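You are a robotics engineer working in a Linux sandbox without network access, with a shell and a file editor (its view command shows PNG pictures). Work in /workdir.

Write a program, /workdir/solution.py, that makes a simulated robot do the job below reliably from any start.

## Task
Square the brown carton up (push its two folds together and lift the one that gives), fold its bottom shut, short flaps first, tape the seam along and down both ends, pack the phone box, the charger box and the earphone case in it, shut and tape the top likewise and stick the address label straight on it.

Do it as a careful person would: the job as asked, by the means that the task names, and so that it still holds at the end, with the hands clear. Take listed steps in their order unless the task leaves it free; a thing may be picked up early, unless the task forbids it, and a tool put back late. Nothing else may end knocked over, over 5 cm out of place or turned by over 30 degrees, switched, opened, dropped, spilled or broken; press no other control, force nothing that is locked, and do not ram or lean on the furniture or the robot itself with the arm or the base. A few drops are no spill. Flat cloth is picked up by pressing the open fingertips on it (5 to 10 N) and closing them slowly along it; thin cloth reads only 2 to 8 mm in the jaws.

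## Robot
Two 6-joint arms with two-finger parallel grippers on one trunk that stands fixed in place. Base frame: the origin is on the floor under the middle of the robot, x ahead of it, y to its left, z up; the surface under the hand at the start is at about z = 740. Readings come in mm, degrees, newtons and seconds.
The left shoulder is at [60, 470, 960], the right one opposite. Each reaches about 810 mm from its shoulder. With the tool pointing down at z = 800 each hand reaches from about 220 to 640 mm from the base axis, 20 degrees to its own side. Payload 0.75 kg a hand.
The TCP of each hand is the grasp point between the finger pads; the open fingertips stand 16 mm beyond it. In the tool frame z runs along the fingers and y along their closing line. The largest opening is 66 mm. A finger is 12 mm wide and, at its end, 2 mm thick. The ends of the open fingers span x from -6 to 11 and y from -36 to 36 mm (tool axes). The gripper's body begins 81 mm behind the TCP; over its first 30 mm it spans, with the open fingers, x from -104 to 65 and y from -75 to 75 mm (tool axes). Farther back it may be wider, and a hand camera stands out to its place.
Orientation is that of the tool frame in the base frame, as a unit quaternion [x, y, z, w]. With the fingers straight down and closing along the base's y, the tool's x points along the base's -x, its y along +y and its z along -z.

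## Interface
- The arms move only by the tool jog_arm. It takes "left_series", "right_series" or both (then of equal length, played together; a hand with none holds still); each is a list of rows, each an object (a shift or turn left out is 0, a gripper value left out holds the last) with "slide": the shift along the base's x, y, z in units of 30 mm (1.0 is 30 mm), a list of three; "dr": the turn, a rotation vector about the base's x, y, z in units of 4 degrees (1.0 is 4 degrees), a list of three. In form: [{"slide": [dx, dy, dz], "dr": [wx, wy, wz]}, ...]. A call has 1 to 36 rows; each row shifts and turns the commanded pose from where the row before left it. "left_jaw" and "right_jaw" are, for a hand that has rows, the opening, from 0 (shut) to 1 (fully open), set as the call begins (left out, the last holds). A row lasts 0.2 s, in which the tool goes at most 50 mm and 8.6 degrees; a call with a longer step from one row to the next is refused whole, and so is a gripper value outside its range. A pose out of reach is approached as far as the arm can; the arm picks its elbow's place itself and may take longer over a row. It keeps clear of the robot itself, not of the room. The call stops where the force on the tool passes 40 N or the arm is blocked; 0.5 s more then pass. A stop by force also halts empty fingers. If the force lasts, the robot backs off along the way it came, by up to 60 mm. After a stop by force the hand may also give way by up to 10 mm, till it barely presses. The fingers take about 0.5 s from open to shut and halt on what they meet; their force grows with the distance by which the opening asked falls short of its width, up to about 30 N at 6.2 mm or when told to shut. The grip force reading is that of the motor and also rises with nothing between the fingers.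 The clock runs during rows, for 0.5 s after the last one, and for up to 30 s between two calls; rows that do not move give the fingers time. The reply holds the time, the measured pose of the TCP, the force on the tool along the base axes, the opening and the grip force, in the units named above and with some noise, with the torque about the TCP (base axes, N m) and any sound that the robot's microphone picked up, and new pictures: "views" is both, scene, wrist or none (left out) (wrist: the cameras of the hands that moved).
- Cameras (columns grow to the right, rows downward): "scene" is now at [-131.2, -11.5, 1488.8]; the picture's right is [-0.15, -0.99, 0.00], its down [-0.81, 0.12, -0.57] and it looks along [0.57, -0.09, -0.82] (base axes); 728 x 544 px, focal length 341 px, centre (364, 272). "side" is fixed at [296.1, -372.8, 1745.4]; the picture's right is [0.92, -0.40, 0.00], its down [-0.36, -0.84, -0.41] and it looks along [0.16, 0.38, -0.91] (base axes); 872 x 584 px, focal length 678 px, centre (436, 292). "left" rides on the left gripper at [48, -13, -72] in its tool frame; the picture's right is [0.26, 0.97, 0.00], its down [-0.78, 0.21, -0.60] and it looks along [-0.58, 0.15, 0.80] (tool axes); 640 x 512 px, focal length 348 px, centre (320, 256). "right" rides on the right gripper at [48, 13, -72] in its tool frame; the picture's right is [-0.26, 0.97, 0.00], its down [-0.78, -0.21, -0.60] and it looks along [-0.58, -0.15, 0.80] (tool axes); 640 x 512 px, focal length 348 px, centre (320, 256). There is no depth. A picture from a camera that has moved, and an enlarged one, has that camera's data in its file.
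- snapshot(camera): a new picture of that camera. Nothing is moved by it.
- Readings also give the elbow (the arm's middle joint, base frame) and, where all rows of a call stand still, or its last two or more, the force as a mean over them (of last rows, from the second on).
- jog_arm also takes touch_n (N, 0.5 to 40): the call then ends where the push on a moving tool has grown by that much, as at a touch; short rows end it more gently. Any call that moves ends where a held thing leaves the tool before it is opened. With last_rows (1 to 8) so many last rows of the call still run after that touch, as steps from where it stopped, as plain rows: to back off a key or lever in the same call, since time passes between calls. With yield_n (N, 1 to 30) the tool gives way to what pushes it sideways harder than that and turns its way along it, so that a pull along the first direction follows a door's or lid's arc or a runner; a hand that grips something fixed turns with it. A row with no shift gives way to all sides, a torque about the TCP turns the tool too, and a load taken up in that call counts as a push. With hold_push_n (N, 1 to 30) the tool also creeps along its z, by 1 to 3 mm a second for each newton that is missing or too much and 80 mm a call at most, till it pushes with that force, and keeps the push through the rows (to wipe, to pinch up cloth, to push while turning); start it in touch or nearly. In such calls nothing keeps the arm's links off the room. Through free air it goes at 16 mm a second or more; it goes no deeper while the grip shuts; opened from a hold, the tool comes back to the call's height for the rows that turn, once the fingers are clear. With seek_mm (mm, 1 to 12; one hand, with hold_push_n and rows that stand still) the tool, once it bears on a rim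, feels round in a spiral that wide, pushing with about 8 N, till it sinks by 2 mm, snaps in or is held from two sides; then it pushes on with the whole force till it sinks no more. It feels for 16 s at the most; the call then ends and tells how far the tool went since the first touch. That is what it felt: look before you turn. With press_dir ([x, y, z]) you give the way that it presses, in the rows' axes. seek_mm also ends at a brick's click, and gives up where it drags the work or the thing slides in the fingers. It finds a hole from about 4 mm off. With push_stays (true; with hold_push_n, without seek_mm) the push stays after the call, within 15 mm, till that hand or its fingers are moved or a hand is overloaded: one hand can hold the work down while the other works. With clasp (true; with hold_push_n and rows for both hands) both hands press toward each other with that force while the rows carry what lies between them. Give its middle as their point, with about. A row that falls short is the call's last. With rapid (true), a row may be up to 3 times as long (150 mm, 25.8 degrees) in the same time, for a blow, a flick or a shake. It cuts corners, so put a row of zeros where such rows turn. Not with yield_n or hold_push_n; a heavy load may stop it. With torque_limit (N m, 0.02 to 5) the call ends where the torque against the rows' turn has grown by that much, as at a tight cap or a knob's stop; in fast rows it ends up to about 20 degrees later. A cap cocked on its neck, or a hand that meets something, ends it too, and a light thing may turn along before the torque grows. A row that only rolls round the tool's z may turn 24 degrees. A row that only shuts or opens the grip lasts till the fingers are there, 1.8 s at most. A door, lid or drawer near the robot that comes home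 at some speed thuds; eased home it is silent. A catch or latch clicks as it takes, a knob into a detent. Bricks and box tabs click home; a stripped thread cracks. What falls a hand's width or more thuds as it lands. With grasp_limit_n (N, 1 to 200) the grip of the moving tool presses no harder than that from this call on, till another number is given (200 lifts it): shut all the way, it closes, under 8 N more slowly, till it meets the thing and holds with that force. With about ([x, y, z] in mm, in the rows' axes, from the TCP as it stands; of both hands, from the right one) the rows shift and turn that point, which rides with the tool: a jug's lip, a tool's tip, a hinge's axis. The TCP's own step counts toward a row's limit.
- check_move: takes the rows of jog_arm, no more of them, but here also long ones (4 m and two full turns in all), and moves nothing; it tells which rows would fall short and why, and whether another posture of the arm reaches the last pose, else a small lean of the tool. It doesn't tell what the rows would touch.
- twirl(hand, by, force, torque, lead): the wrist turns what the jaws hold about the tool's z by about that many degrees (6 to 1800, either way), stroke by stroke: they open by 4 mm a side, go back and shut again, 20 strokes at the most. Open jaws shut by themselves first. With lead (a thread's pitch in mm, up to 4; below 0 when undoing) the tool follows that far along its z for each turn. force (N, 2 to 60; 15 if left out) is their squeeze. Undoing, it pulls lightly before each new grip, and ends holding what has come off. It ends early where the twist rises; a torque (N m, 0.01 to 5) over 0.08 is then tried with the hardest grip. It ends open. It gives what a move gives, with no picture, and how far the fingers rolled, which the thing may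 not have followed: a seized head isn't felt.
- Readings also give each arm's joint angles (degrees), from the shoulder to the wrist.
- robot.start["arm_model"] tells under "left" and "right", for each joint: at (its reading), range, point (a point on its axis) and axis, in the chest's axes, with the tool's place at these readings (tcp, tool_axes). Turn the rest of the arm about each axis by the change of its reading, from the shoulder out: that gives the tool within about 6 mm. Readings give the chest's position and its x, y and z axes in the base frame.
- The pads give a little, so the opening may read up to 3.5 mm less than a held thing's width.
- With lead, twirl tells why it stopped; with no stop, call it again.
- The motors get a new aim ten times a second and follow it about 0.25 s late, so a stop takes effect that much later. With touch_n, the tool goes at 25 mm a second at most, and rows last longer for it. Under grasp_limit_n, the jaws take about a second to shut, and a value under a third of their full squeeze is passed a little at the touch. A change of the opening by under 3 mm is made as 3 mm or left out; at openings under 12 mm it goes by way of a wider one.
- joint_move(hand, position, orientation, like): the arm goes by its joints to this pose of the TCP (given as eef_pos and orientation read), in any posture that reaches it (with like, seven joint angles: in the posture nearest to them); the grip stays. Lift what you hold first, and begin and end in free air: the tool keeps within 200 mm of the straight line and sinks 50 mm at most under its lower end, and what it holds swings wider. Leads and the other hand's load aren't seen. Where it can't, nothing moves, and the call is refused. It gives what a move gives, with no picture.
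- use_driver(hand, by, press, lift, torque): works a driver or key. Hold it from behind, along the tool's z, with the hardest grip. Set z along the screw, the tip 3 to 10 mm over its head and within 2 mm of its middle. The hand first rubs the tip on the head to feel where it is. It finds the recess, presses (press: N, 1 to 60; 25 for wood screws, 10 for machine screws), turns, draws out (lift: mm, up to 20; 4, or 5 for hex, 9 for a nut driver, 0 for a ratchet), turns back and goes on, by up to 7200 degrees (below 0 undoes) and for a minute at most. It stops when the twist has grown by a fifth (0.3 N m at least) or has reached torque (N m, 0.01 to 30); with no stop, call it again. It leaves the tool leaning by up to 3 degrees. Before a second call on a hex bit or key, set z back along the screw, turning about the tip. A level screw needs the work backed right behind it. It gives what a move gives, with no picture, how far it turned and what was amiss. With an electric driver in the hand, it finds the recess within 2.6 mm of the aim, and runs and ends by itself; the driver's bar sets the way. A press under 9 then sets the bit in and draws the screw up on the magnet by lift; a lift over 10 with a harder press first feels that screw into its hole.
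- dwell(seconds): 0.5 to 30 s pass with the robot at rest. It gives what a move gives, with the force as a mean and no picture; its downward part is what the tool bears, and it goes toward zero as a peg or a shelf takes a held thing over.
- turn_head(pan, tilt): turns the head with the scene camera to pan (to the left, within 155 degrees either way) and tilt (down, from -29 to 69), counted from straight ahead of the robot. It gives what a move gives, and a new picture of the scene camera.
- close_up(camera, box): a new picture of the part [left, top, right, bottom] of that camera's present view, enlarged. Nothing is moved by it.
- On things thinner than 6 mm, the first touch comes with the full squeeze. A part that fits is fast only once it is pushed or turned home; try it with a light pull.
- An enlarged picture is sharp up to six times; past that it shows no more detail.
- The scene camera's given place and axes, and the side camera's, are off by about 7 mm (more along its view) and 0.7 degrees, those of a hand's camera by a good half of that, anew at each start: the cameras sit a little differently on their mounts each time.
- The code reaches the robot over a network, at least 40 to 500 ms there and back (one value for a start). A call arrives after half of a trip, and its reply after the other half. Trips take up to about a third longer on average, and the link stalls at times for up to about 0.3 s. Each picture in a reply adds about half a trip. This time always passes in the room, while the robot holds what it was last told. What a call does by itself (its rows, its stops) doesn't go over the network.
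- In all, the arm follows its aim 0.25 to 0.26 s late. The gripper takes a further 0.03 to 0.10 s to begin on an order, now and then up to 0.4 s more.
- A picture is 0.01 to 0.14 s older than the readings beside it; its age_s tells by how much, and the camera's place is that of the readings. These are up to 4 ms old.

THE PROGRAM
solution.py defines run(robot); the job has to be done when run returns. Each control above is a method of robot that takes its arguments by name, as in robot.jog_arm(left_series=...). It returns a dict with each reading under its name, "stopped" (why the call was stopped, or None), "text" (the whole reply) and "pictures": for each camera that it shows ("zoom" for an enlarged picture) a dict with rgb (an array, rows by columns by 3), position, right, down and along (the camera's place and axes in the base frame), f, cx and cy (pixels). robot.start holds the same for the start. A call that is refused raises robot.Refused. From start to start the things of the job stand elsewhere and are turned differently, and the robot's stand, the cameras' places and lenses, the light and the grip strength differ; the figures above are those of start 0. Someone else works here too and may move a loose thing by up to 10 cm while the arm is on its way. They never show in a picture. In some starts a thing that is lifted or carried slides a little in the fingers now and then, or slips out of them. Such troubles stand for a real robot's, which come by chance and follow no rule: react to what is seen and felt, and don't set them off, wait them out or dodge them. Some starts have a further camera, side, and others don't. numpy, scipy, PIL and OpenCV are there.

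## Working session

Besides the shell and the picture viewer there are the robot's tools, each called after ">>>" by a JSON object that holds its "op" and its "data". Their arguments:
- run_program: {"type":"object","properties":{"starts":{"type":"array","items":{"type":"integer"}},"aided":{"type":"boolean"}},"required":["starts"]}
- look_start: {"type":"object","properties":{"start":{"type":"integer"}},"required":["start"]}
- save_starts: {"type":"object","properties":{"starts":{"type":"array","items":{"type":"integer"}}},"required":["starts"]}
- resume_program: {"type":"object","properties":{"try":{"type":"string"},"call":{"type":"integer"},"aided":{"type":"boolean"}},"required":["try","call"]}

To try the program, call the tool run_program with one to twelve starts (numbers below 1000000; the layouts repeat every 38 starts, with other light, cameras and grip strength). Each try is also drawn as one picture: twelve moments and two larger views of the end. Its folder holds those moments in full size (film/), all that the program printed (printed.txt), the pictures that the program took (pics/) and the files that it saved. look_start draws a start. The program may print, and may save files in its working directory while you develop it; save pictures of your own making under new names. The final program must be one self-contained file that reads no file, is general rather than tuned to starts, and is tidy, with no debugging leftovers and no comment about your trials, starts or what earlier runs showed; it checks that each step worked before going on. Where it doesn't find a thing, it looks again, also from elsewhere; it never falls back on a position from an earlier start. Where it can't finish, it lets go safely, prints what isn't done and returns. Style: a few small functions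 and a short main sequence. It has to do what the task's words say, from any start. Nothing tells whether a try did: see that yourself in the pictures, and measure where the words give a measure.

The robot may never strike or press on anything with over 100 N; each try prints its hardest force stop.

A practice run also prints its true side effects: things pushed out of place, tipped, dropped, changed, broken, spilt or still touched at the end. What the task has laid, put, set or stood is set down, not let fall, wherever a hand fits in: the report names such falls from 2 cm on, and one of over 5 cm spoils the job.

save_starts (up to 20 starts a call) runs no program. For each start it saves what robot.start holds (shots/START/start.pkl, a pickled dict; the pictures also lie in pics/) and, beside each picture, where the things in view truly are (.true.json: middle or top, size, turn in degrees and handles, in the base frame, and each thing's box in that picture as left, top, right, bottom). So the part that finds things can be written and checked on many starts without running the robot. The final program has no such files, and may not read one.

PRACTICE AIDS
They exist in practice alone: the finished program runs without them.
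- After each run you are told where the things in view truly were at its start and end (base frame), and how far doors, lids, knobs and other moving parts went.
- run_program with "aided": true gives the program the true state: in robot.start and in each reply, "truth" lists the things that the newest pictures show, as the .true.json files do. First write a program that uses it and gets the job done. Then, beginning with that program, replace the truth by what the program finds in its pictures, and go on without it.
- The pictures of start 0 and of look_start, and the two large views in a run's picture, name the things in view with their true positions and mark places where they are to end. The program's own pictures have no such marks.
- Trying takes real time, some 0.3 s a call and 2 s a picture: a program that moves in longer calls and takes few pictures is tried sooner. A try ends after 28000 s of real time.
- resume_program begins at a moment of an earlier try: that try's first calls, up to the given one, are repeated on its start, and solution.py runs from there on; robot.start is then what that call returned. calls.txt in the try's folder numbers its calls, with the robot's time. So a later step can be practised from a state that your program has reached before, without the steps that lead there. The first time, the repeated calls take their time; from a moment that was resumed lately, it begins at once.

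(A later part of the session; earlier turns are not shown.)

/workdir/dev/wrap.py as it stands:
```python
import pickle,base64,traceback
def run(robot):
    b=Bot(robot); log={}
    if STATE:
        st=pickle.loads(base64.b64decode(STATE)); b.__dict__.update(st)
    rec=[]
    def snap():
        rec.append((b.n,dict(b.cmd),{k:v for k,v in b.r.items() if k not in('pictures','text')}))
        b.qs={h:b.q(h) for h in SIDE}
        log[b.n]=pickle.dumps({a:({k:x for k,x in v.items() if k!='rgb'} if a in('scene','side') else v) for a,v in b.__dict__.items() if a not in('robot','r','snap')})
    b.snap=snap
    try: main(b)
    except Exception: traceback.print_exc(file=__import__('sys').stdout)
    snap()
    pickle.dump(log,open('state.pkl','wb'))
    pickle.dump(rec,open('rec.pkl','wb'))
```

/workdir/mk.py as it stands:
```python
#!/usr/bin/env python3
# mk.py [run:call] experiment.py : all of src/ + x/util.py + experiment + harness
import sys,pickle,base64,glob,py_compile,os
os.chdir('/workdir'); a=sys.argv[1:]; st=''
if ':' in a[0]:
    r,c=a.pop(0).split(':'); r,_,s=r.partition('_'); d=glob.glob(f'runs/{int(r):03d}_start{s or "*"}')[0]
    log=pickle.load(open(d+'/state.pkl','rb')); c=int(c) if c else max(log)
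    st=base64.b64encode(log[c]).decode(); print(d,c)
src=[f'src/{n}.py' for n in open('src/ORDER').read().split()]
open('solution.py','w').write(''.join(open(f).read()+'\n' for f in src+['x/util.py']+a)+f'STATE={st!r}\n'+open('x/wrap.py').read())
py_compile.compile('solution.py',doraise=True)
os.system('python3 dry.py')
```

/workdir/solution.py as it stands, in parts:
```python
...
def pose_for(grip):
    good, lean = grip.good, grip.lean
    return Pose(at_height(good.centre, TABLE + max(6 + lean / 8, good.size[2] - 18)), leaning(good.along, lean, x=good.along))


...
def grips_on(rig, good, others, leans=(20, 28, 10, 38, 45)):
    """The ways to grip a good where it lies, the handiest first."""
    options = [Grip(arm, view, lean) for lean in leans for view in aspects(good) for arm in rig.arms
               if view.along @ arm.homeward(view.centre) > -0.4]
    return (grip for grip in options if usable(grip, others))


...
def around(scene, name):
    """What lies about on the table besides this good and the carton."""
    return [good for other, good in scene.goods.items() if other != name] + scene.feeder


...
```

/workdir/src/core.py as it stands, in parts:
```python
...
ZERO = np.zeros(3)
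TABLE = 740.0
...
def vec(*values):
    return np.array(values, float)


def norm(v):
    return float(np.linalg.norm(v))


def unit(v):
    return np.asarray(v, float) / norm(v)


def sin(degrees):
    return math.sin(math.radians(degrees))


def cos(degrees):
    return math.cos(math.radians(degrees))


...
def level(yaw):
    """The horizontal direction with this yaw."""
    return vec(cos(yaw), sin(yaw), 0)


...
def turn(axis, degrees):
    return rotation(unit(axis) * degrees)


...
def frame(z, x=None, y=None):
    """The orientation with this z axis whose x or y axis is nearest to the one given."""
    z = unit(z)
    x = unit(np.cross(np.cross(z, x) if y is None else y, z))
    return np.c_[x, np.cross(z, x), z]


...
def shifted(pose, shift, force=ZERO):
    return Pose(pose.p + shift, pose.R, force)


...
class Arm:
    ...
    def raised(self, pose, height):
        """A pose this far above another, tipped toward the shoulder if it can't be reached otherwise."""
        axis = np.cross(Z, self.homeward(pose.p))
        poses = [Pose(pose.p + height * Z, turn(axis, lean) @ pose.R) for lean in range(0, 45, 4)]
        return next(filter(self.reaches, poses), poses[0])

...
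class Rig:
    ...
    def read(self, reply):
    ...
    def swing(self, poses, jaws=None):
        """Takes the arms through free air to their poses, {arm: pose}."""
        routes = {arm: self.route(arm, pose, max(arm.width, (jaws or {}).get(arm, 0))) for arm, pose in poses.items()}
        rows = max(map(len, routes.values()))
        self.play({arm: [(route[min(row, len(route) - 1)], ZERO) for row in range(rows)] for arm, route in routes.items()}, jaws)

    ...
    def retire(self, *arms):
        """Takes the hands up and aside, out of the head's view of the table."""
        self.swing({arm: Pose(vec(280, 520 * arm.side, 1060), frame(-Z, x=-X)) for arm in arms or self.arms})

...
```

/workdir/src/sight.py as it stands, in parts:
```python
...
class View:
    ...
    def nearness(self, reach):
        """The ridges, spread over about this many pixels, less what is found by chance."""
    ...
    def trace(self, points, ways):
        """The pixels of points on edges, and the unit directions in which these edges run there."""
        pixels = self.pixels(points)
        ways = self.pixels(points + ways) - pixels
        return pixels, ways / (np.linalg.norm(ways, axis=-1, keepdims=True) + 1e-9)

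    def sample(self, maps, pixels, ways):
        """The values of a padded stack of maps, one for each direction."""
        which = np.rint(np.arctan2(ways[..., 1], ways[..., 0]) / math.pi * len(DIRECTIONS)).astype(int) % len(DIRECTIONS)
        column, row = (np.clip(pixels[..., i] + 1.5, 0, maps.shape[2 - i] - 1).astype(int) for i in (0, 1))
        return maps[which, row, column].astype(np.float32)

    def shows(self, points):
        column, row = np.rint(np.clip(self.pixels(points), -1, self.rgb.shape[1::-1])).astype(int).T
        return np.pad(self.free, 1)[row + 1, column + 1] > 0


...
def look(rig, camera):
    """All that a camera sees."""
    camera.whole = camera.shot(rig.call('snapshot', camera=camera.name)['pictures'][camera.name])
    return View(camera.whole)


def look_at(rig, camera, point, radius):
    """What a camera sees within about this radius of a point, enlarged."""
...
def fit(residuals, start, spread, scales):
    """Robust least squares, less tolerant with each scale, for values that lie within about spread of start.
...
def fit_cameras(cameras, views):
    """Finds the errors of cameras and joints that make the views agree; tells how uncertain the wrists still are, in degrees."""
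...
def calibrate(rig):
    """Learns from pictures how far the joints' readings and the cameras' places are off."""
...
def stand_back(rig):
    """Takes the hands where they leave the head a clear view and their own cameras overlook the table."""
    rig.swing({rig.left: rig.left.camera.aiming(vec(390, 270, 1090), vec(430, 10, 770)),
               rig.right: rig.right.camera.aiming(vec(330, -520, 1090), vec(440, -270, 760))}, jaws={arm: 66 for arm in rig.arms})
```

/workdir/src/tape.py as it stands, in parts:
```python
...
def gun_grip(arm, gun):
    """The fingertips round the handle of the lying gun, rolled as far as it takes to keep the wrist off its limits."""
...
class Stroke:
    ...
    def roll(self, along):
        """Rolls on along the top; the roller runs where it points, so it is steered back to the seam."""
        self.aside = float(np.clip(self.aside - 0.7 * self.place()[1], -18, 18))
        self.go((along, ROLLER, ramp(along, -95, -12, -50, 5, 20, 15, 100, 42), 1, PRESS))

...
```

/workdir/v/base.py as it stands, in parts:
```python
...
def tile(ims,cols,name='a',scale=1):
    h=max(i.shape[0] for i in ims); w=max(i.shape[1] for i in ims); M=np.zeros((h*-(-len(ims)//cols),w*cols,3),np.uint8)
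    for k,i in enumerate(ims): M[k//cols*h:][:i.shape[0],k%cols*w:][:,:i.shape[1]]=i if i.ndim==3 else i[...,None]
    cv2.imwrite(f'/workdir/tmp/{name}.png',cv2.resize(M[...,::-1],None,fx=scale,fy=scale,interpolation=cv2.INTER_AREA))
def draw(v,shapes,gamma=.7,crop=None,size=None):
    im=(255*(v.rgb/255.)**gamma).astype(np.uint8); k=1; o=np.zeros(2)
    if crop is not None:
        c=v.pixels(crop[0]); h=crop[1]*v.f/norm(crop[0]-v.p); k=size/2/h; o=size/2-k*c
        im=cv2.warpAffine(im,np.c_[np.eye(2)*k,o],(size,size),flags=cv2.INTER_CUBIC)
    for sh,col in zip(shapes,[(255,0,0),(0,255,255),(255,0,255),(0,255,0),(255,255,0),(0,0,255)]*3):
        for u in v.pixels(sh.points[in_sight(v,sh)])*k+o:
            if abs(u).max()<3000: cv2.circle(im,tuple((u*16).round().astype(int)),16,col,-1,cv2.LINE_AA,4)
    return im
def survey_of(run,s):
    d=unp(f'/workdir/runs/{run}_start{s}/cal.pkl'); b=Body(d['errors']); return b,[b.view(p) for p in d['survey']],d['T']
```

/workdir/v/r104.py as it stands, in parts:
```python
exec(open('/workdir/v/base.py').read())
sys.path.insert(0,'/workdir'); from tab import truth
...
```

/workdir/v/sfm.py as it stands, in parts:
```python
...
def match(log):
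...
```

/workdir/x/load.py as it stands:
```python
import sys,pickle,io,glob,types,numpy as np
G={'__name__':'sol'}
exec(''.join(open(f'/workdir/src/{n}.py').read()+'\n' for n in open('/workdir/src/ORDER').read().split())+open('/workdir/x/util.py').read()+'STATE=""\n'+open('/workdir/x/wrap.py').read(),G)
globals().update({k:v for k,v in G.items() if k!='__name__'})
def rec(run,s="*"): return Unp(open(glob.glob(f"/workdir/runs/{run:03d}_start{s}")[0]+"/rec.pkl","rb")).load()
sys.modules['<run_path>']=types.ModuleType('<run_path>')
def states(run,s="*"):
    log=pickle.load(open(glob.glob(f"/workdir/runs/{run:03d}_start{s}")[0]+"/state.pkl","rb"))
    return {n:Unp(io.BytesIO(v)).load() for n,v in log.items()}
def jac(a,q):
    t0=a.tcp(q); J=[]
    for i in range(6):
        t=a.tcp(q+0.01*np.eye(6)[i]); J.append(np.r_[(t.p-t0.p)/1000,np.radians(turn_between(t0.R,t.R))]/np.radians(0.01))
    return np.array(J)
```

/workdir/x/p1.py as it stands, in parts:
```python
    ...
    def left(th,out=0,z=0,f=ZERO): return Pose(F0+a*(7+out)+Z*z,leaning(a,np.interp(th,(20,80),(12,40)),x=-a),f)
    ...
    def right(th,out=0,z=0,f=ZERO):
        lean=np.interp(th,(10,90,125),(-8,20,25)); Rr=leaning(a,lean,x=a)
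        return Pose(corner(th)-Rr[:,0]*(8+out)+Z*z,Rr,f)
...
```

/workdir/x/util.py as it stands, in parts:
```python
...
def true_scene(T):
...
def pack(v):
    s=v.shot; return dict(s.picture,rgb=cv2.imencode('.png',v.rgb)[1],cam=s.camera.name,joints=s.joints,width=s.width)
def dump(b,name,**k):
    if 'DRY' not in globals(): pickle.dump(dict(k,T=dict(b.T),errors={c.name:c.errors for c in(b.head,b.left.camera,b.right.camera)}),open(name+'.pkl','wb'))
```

View /workdir/tmp/a.png

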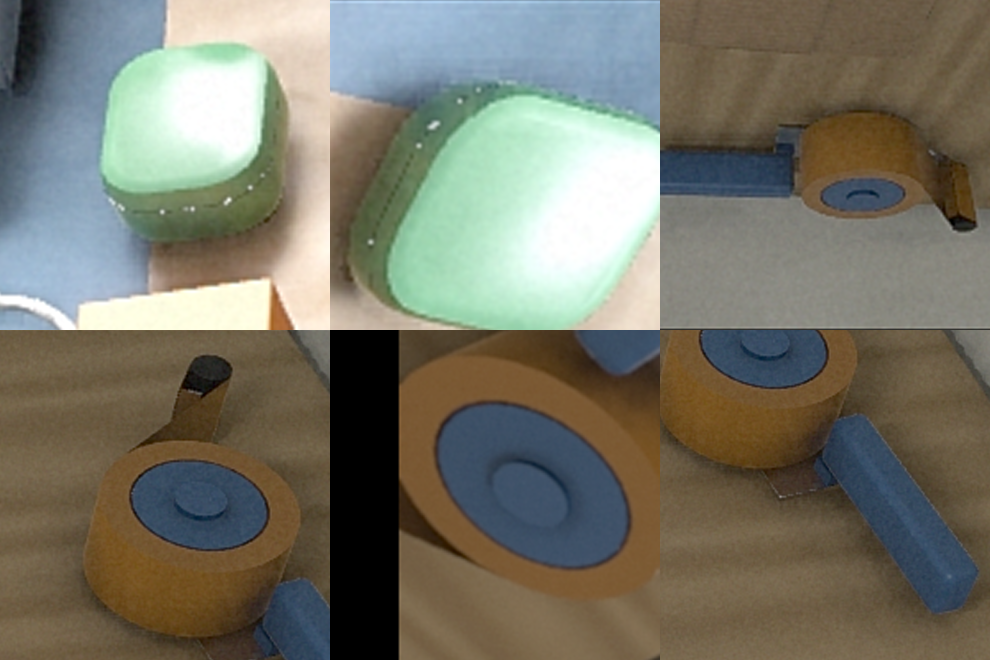

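```bash
cd /workdir; cat > src/find.py <<'E'
# ---------------------------------------------------------------- finding things by their edges

# Points on the edges of something, the ways these edges run, and the blocks (middle, axes, half sizes) that can hide them.
# A model makes such a shape from some values, the first of them x, y and yaw, and from the place of the eye.
Shape = namedtuple('Shape', 'points ways blocks')
# A model's values, and how well its edges then agree with the pictures.
Match = namedtuple('Match', 'values score')


@cache
def block_edges(size, spacing):
    points, ways = [], []
    for axis, length in enumerate(size):
        count = round(length / spacing)
        for corner in {(a * size[axis - 2] / 2, b * size[axis - 1] / 2) for a in (-1, 1) for b in (-1, 1)}:
            points += [np.roll((length * ((i + 0.5) / count - 0.5), *corner), axis) for i in range(count)]
            ways += count * [np.eye(3)[axis]]
    return np.array(points), np.array(ways)


def block(middle, size, axes=np.eye(3), spacing=8):
    points, ways = block_edges(size, spacing)
    return Shape(middle + points @ axes.T, ways @ axes.T, [(middle, axes, np.divide(size, 2))])


def compass(count):
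    angles = (np.arange(count) + 0.5) * 2 * math.pi / count
    return np.c_[np.cos(angles), np.sin(angles), 0 * angles]


def ring(middle, radius, count):
    return Shape(middle + compass(count) * radius, np.cross(Z, compass(count)), [])


def pebble(middle, size, eye):
    """The outline of a block with well rounded edges."""
    axes = frame(middle - eye, x=vec(1, 0.1, 0))
    reach = compass(40) @ axes.T * np.divide(size, 2)
    points = np.cbrt(reach) / (np.abs(reach) ** (4 / 3)).sum(1, keepdims=True) ** 0.25 * np.divide(size, 2)
    following = np.roll(points, 1, axis=0)
    return Shape(middle + (points + following) / 2, following - points, [])


def joined(*shapes):
    return Shape(np.vstack([shape.points for shape in shapes]), np.vstack([shape.ways for shape in shapes]),
                 [solid for shape in shapes for solid in shape.blocks])


def placed(shape, p, R):
    return Shape(p + shape.points @ R.T, shape.ways @ R.T, [(p + R @ middle, R @ axes, half) for middle, axes, half in shape.blocks])


def on_table(make):
    """The model of a thing that stands on the table; make gives its shape from the eye's place and the further values."""
    def model(values, eye):
        p, R = vec(*values[:2], TABLE), turn(Z, values[2])
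        return placed(make((eye - p) @ R, *values[3:]), p, R)
    return model


def in_sight(view, shape):
    """Which points of a shape none of its own blocks hides."""
    clear = np.ones(len(shape.points), bool)
    for middle, axes, half in shape.blocks:
        starts, ends = (shape.points - middle) @ axes, (view.p - middle) @ axes
        crossings = (np.multiply.outer((-1, 1), np.maximum(half - 0.3, 0))[:, None] - starts) / (ends - starts + 1e-9)
        enter, leave = crossings.min(0).max(1), crossings.max(0).min(1)
        clear &= (leave <= np.maximum(enter, 0)) | (enter > 1)
    return np.flatnonzero(clear)


def agreement(views, model, values, tolerance, shifts=ZERO[None], most=1000):
    """How well the edges of a model, moved by each of the shifts, lie on those in the views."""
    total, count = 0.0, 0
    for view in views:
        shape = model(values, view.p)
        chosen = in_sight(view, shape)
        chosen = chosen[::1 + len(chosen) // most]
        near = view.nearness(tolerance * view.f / 100 / math.ceil(norm(shape.points.mean(0) - view.p) / 100))
        points = shape.points[chosen] + shifts[:, None]
        total += view.sample(near, *view.trace(points, shape.ways[chosen])).sum(1)
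        count += 0.3 * len(chosen) + 0.7 * view.shows(points).sum(1)
    return total / count


def scan(views, model, guess, reach, swing, step, keep=1):
    """The best few places, within reach in x and y and swing in yaw of a guess, on a grid with this step in mm."""
    shifts = np.array([(x, y, 0) for x in steps(reach[0], step) for y in steps(reach[1], step)])
    radius = np.linalg.norm(model(guess, views[0].p).points[:, :2] - guess[:2], axis=1).max()
    moves = [np.pad(vec(0, 0, yaw), (0, len(guess) - 3)) for yaw in steps(swing, math.degrees(1.3 * step / radius))]
    scores = np.array([agreement(views, model, guess + move, step, shifts, 100 if len(shifts) > 200 else 300) for move in moves])
    best = []
    for _ in range(keep):
        i, j = np.unravel_index(scores.argmax(), scores.shape)
        best.append(guess + moves[i] + np.pad(shifts[j], (0, len(guess) - 3)))
        scores[max(0, i - 2):i + 3, np.linalg.norm(shifts - shifts[j], axis=1) < 2.5 * step] = -1
    return best


def steps(reach, step):
    return np.linspace(-reach, reach, 2 * math.ceil(reach / step) + 1)


def refine(views, model, values, spread, reaches=(4, 2.5, 1.5)):
    """Draws the edges of a model onto the nearest clear ones, within these reaches in mm."""
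    for reach in reaches:
        pulls = []
        for view in views:
            shape = model(values, view.p)
            chosen = in_sight(view, shape)
            scale = view.f / norm(shape.points.mean(0) - view.p)
            pixels, ways = view.trace(shape.points[chosen], shape.ways[chosen])
            normals, offsets = ways[:, ::-1] * (-1, 1), steps(max(2, 1.5 * reach * scale), 0.5)
            clarity = view.sample(view.nearness(1), pixels + normals * offsets[:, None, None], ways)
            nearest = (clarity * np.exp(-(offsets[:, None] / offsets[-1]) ** 2)).argmax(0)
            weights = np.maximum(clarity[nearest, np.arange(len(chosen))], 0) * min(1, 1 / scale)
            pulls.append((view, chosen, pixels + normals * offsets[nearest, None], normals * weights[:, None]))

        def residuals(values):
            return np.concatenate([((view.pixels(model(values, view.p).points[chosen]) - goals) * normals).sum(1)
                                   for view, chosen, goals, normals in pulls])

        values = fit(residuals, values, spread, (reach / 2, reach / 4))[0]
    return Match(values, agreement(views, model, values, 1.5)[0])


def locate(views, model, guess, reach, swing, step=7, keep=4, spread=vec(10, 10, 5)):
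    """The best match of a model within reach and swing of a guess."""
    found = scan(views, model, guess, reach, swing, step, keep)
    found = [scan(views, model, values, (step, step), min(swing, 5), 3)[0] for values in found]
    return max((refine(views, model, values, spread) for values in found), key=lambda match: match.score)


# ---------------------------------------------------------------- what the things look like

LONG, SHORT, WALL, FLAP, CARD = 220.0, 150.0, 96.0, 76.0, 3.3      # inner sizes of the carton, and its thickness
SIZES = {'phone box': (140, 58, 34), 'charger box': (75, 50, 34), 'earphone case': (58, 46, 24), 'label': (114, 76, 75)}
GUN_HANDLE, GUN_HEIGHT = vec(-235.3, 33.6, 0), 29.0       # in the gun's frame: from the roller, x ahead, y to the blade's side
UPRIGHT, SHUT = (0, 0, 0, 0), (90, 90, 90, 90)


def tube(skew, upper=UPRIGHT, lower=UPRIGHT):
    """The carton about its middle, skew degrees off square, with its flaps folded in by these angles from side x on."""
    a, b, parts = X * LONG / 2, level(90 + skew) * SHORT / 2, []
    for side, (middle, half) in enumerate(((a, b), (b, -a), (-a, -b), (-b, a))):
        along, outward, length, hinge = unit(half), np.cross(unit(half), Z), (SHORT, LONG)[side % 2], WALL / 2 - (3.7, 0)[side % 2]
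        middle = middle + outward * CARD / 2
        parts.append(block(middle, (length, CARD, 2 * hinge), np.c_[along, outward, Z], 10))
        for up, angle in ((Z, upper[side]), (-Z, lower[side])):
            way = up * cos(angle) - outward * sin(angle)
            parts.append(block(middle + up * hinge + way * FLAP / 2, (length - 5, CARD, FLAP), np.c_[along, np.cross(way, along), way], 10))
    return joined(*parts)


@cache
def lying_tube(opening):
    """The carton on a long wall, its left fold toward x, with the middle of that wall where it is when the carton is flat."""
    return placed(tube(90 - opening), vec((LONG - SHORT) / 2 + SHORT / 2 * (1 - cos(opening)) + SHORT - LONG / 2 - 35 , 0, CARD + SHORT / 2 * sin(opening)), np.c_[X, Z, -Y])


GUN = joined(ring(vec(-106, 59, 24), 54, 48), ring(vec(-106, 59, 24), 37, 36), ring(vec(-106, 59, 29), 14, 12), ring(26 * Z, 12, 12),
             block(GUN_HANDLE + 3 * X, (124, 30, 26), spacing=5))
MODELS = {
    'phone box': on_table(lambda eye: block(17 * Z, SIZES['phone box'], spacing=6)),
    'charger box': on_table(lambda eye: block(17 * Z, SIZES['charger box'], spacing=4)),
    'earphone case': on_table(lambda eye: pebble(12 * Z, SIZES['earphone case'], eye)),
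    'label': on_table(lambda eye: block(75 * Z, (114, 76, 0), spacing=5)),
    'tape gun': on_table(lambda eye: placed(GUN, GUN_HEIGHT * Z + vec(141.5, -50.5, 0), np.eye(3))),
}
E
python3 - <<'E'
import re
p='/workdir/src/sight.py'; s=open(p).read()
s=s.replace("""        column, row = np.rint(np.clip(self.pixels(points), -1, self.rgb.shape[1::-1])).astype(int).T
        return np.pad(self.free, 1)[row + 1, column + 1] > 0""","""        pixels = np.rint(np.clip(self.pixels(points), -1, self.rgb.shape[1::-1])).astype(int) + 1
        return np.pad(self.free, 1)[pixels[..., 1], pixels[..., 0]] > 0""")
open(p,'w').write(s)
p='/workdir/v/base.py'; s=open(p).read()
s=s.replace("        for u in v.pixels(sh.points[in_sight(v,sh)])","        if not isinstance(sh,Shape): sh=sh[0](sh[1],v.p)\n        for u in v.pixels(sh.points[in_sight(v,sh)])")
open(p,'w').write(s)
E
sed -i 's/vec((LONG - SHORT) \/ 2 + SHORT \/ 2 \* (1 - cos(opening)) + SHORT - LONG \/ 2 - 35 , 0,/vec(SHORT \/ 2 * (1 - cos(opening)), 0,/' src/find.py
cat > v/t.py <<'E'
exec(open('/workdir/v/base.py').read())
b,V,T=survey_of(105,19)
use=V[1:]; ims=[]
t=time.time(); m=locate(use,MODELS['earphone case'],vec(480,80,0),(210,200),90,keep=6); print(m,time.time()-t)
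ims+=[draw(v,[(MODELS['earphone case'],m.values)],crop=(vec(*m.values[:2],752),50),size=330) for v in (V[1],V[3])]
t=time.time(); m=locate(use,MODELS['tape gun'],vec(490,-500,0),(150,150),35); print(m,time.time()-t)
def gun(eye,rx=-106,ry=59,rz=24,R=54,r=37,cz=29,cr=14,oz=26,hx=-232,hy=33.6,hz=0,L=124,W=30,H=26):
    h=block(ZERO,(124,30,26),spacing=5); k=vec(L/124,W/30,H/26); h=Shape(h.points*k+vec(hx,hy,hz),h.ways,[(vec(hx,hy,hz),np.eye(3),vec(L,W,H)/2)])
    return placed(joined(ring(vec(rx,ry,rz),R,48),ring(vec(rx,ry,rz),r,36),ring(vec(rx,ry,cz),cr,12),ring(oz*Z,12,12),h),vec(141.5,-50.5,29),np.eye(3))
G=on_table(gun); m=refine(use,G,np.r_[m.values,gun.__defaults__],np.r_[5,5,.01,[4]*14],(5,4,3,2,1.5)); print(m)
g=vec(*m.values[:2],769)
ims+=[draw(V[3],[(G,m.values)],crop=(g,170),size=330)]+[draw(v,[(G,m.values)],crop=(g+X*70,100),size=330) for v in (V[2],V[4])]+[draw(V[2],[(G,m.values)],crop=(g-X*70,100),size=330)]
F=on_table(lambda eye:lying_tube(2))
t=time.time(); m=locate(use,F,vec(430,-150,90),(150,170),90,step=10); print(m,time.time()-t)
tile(ims,3); A=cv2.imread('tmp/a.png')[...,::-1]
tile([A,np.hstack([draw(v,[(F,m.values)],crop=(vec(*m.values[:2],745),230),size=495) for v in V[1:3]])],1)
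E
python3 v/t.py
```

```text
Match(values=array([600.39, 241.14,  -3.65]), score=np.float64(0.1843804879622026)) 5.184968709945679
Match(values=array([ 560.76, -502.56,    6.22]), score=np.float64(0.06697111556023197)) 4.349648952484131
Match(values=array([ 559.88, -507.66,    6.22, -106.82,   65.03,   26.61,   54.33,   37.54,   31.13,   12.9 ,   26.85, -229.99,   40.96,    0.47,  128.87,   25.03,   25.69]), score=np.float64(0.08838334504811182))
Match(values=array([ 471.81, -148.19,   90.59]), score=np.float64(0.13357663283014212)) 6.8505539894104
```

View /workdir/tmp/a.png

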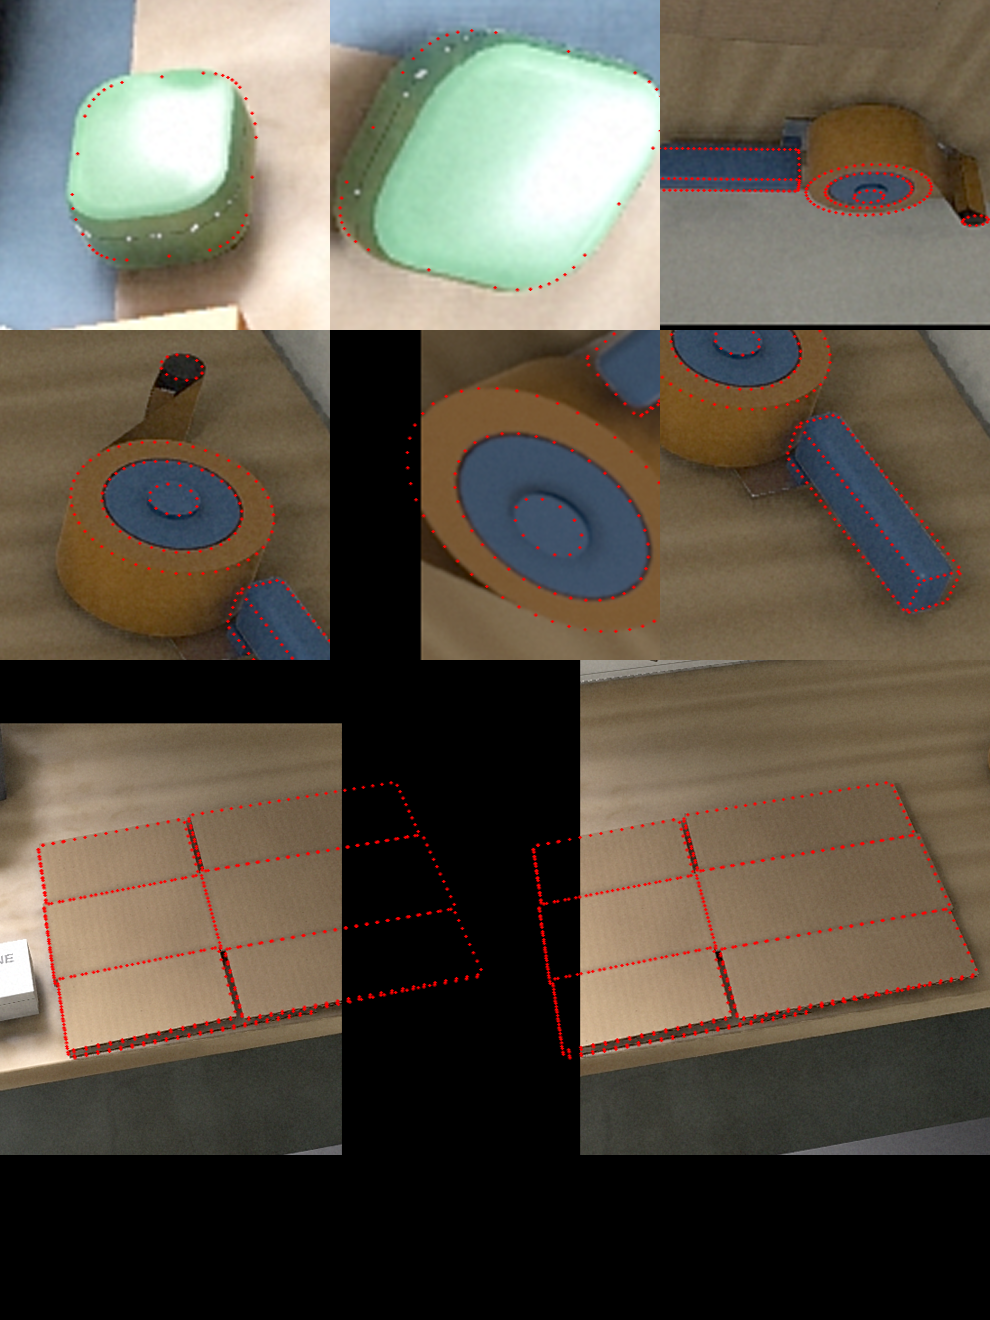

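```bash
cd /workdir; cat v/r104.py; ls runs/104_start0 runs/104_start0/pics | head -40; cat tab.py
```

```text
exec(open('/workdir/v/base.py').read())
sys.path.insert(0,'/workdir'); from tab import truth
def shots(s,b):
    out=[]
    for f in sorted(glob.glob(f'/workdir/runs/104_start{s}/pics/*.png')):
        n,k=f.split('/')[-1][:-4].split('_')
        if n=='000' or k=='scene': continue
        p=json.load(open(f[:-3]+'json')); p['rgb']=cv2.imread(f)[...,::-1].copy(); q=None
        if k!='zoom':
            a=b.cams[k].arm; C=frame(p['along'],x=p['right']); R=C@(a.mirror@HAND_CAMERA.R@np.diag([a.mirror[1,1],1,1])).T
            q=a.posture(Pose(tv(p['position'])+R@(FINGERTIPS.p-a.mirror@HAND_CAMERA.p),R))
        out.append(dict(p,cam='scene' if k=='zoom' else k,joints=q,width=66))
    return out
def cloud(views):
    P=[]
    for a,b in combinations(views,2):
        m=matches(a,b)
        if not len(m): continue
        ra,rb=m[:,:3]@a.R.T,m[:,3:]@b.R.T; B=b.p-a.p; c=(ra*rb).sum(1); ok=(abs(miss(B,ra,rb))<.1)&(c<cos(18)); s=(ra@B-c*(rb@B))/(1-c*c); P.append((a.p+ra*s[:,None])[ok])
    return np.vstack(P)
WORK=lambda a:[Pose(vec(375,-190+185*a.side,745),leaning(Y*a.side,29,x=-X if a.side>0 else -Y)),Pose(vec(375,-110,900)+SEAM*a.side*80,leaning(SEAM*a.side,25,x=SEAM)),Pose(vec(480,-110+330*a.side,760),leaning(-X,25,x=-X))]
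if __name__=='__main__':
  for s in map(int,sys.argv[1:]):
    T=truth(s); out=[]; S=shots(s,Body()); feats={}
    for sel in(range(29),range(len(S)),[0,1,2]+list(range(29,len(S)))):
        b=Body(); V=[b.view(S[i]) for i in sel]
        for i,v in zip(sel,V): v.features=feats.setdefault(i,None) or v.features; feats[i]=v.features
        t=time.time(); fit_cameras(list(b.cams.values()),V); t=time.time()-t
        V=[b.view(S[i]) for i in sel]
        for i,v in zip(sel,V): v.features=feats[i]
        P=cloud(V); z=[]
        for k in('address label','phone box'):
            g=T[k]; d=(P-g['centre'])@turn(Z,g['yaw']); top=g['foot_top_z'][1]-(k[0]=='a'); m=(abs(d[:,0])<g['size'][0]/2-8)&(abs(d[:,1])<g['size'][1]/2-8)&(abs(P[:,2]-top)<12); z.append((np.median(P[m,2]-top).round(1) if m.sum() else None,int(m.sum())))
        tips=np.array([a.pose_at(np.array(Arm(a.name).solve(p))+a.offsets).p-p.p for a in b.arms for p in WORK(a)])
        out.append(tips); print(s,len(sel),f'{t:.1f}s',*[f'{a}/{n}' for a,n in z],b.left.offsets,b.right.offsets,'dtip',np.round((tips-out[0]).mean(0),1),abs(tips-out[0]-(tips-out[0]).mean(0)).max().round(1))
runs/104_start0:
calls.txt
film
film.png
pics
printed.txt
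rec.pkl
solution.py
state.pkl

runs/104_start0/pics:
000_left.json
000_left.png
000_right.json
000_right.png
000_scene.json
000_scene.png
000_side.json
000_side.png
002_scene.json
002_scene.png
003_zoom.json
003_zoom.png
004_zoom.json
004_zoom.png
005_zoom.json
005_zoom.png
009_left.json
009_left.png
012_left.json
012_left.png
014_left.json
014_left.png
016_left.json
016_left.png
019_left.json
019_left.png
021_left.json
021_left.png
024_left.json
import json,glob,pickle,numpy as np
def truth(s):
    T={}
    for f in glob.glob(f'shots/{s}/pics/*.true.json'):
        for t in json.load(open(f))['things']: T[t['name']]=t
    return T
if __name__=='__main__':
  for s in range(38):
    T=truth(s)
    for n in ['blue tape gun','brown carton','dust brush']:
        if n in T:
            t=dict(T[n]); t.pop('box',None); t.pop('name'); print(s,n,t)
```

```bash
cd /workdir
cat > x/c3.py <<'E'
END='top'
def main(b):
    if 'DRY' in globals(): globals()['fit_cameras']=lambda *a: np.float64(0); fit_cameras.info=()
    cal=calibrate(b); stand_back(b)
    vs=[look(b,b.head),look_at(b,b.head,vec(480,80,TABLE),330),look_at(b,b.head,vec(440,-150,TABLE),340),look_at(b,b.head,vec(480,-500,TABLE),300),look(b,b.left.camera),look(b,b.right.camera)]
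    sc=true_scene(b.T); b.obstacles=sc.feeder; ex={}
    g=gun_grip(b.right,sc.gun); ex['gun']=[look_at(b,b.head,sc.gun.p-140*X,170)]
    for p in (shifted(g,110*X+170*Z),shifted(g,170*X+120*Z)):
        try: b.swing({b.right:b.right.raised(p,0)}); ex['gun'].append(look(b,b.right.camera))
        except Trouble as e: print(e)
    b.retire(b.right)
    for k,good in sc.goods.items():
        gr=next(grips_on(b,good,around(sc,k)),None)
        if gr:
            b.swing({gr.arm:gr.arm.raised(shifted(pose_for(gr),70*gr.good.along),100)}); ex[k]=[look(b,gr.arm.camera),look_at(b,b.head,good.centre,120)]
            if gr.arm is b.right: b.retire(b.right)
    dump(b,'cal',survey=[pack(v) for v in vs],ex={k:[pack(v) for v in x] for k,x in ex.items()})
E
sed -i '/^GUN_HANDLE = vec/d' src/tape.py; ./mk.py x/c3.py
```

```text
dry left: [ -13.  -25.   69. -118.   36. -114.] .. [ 75.  46. 135.  62.  94.  79.] right: [ -17.  -25.   67. -113.   25.  -90.] .. [ 78.  41. 122.  51.  94. 139.]
```

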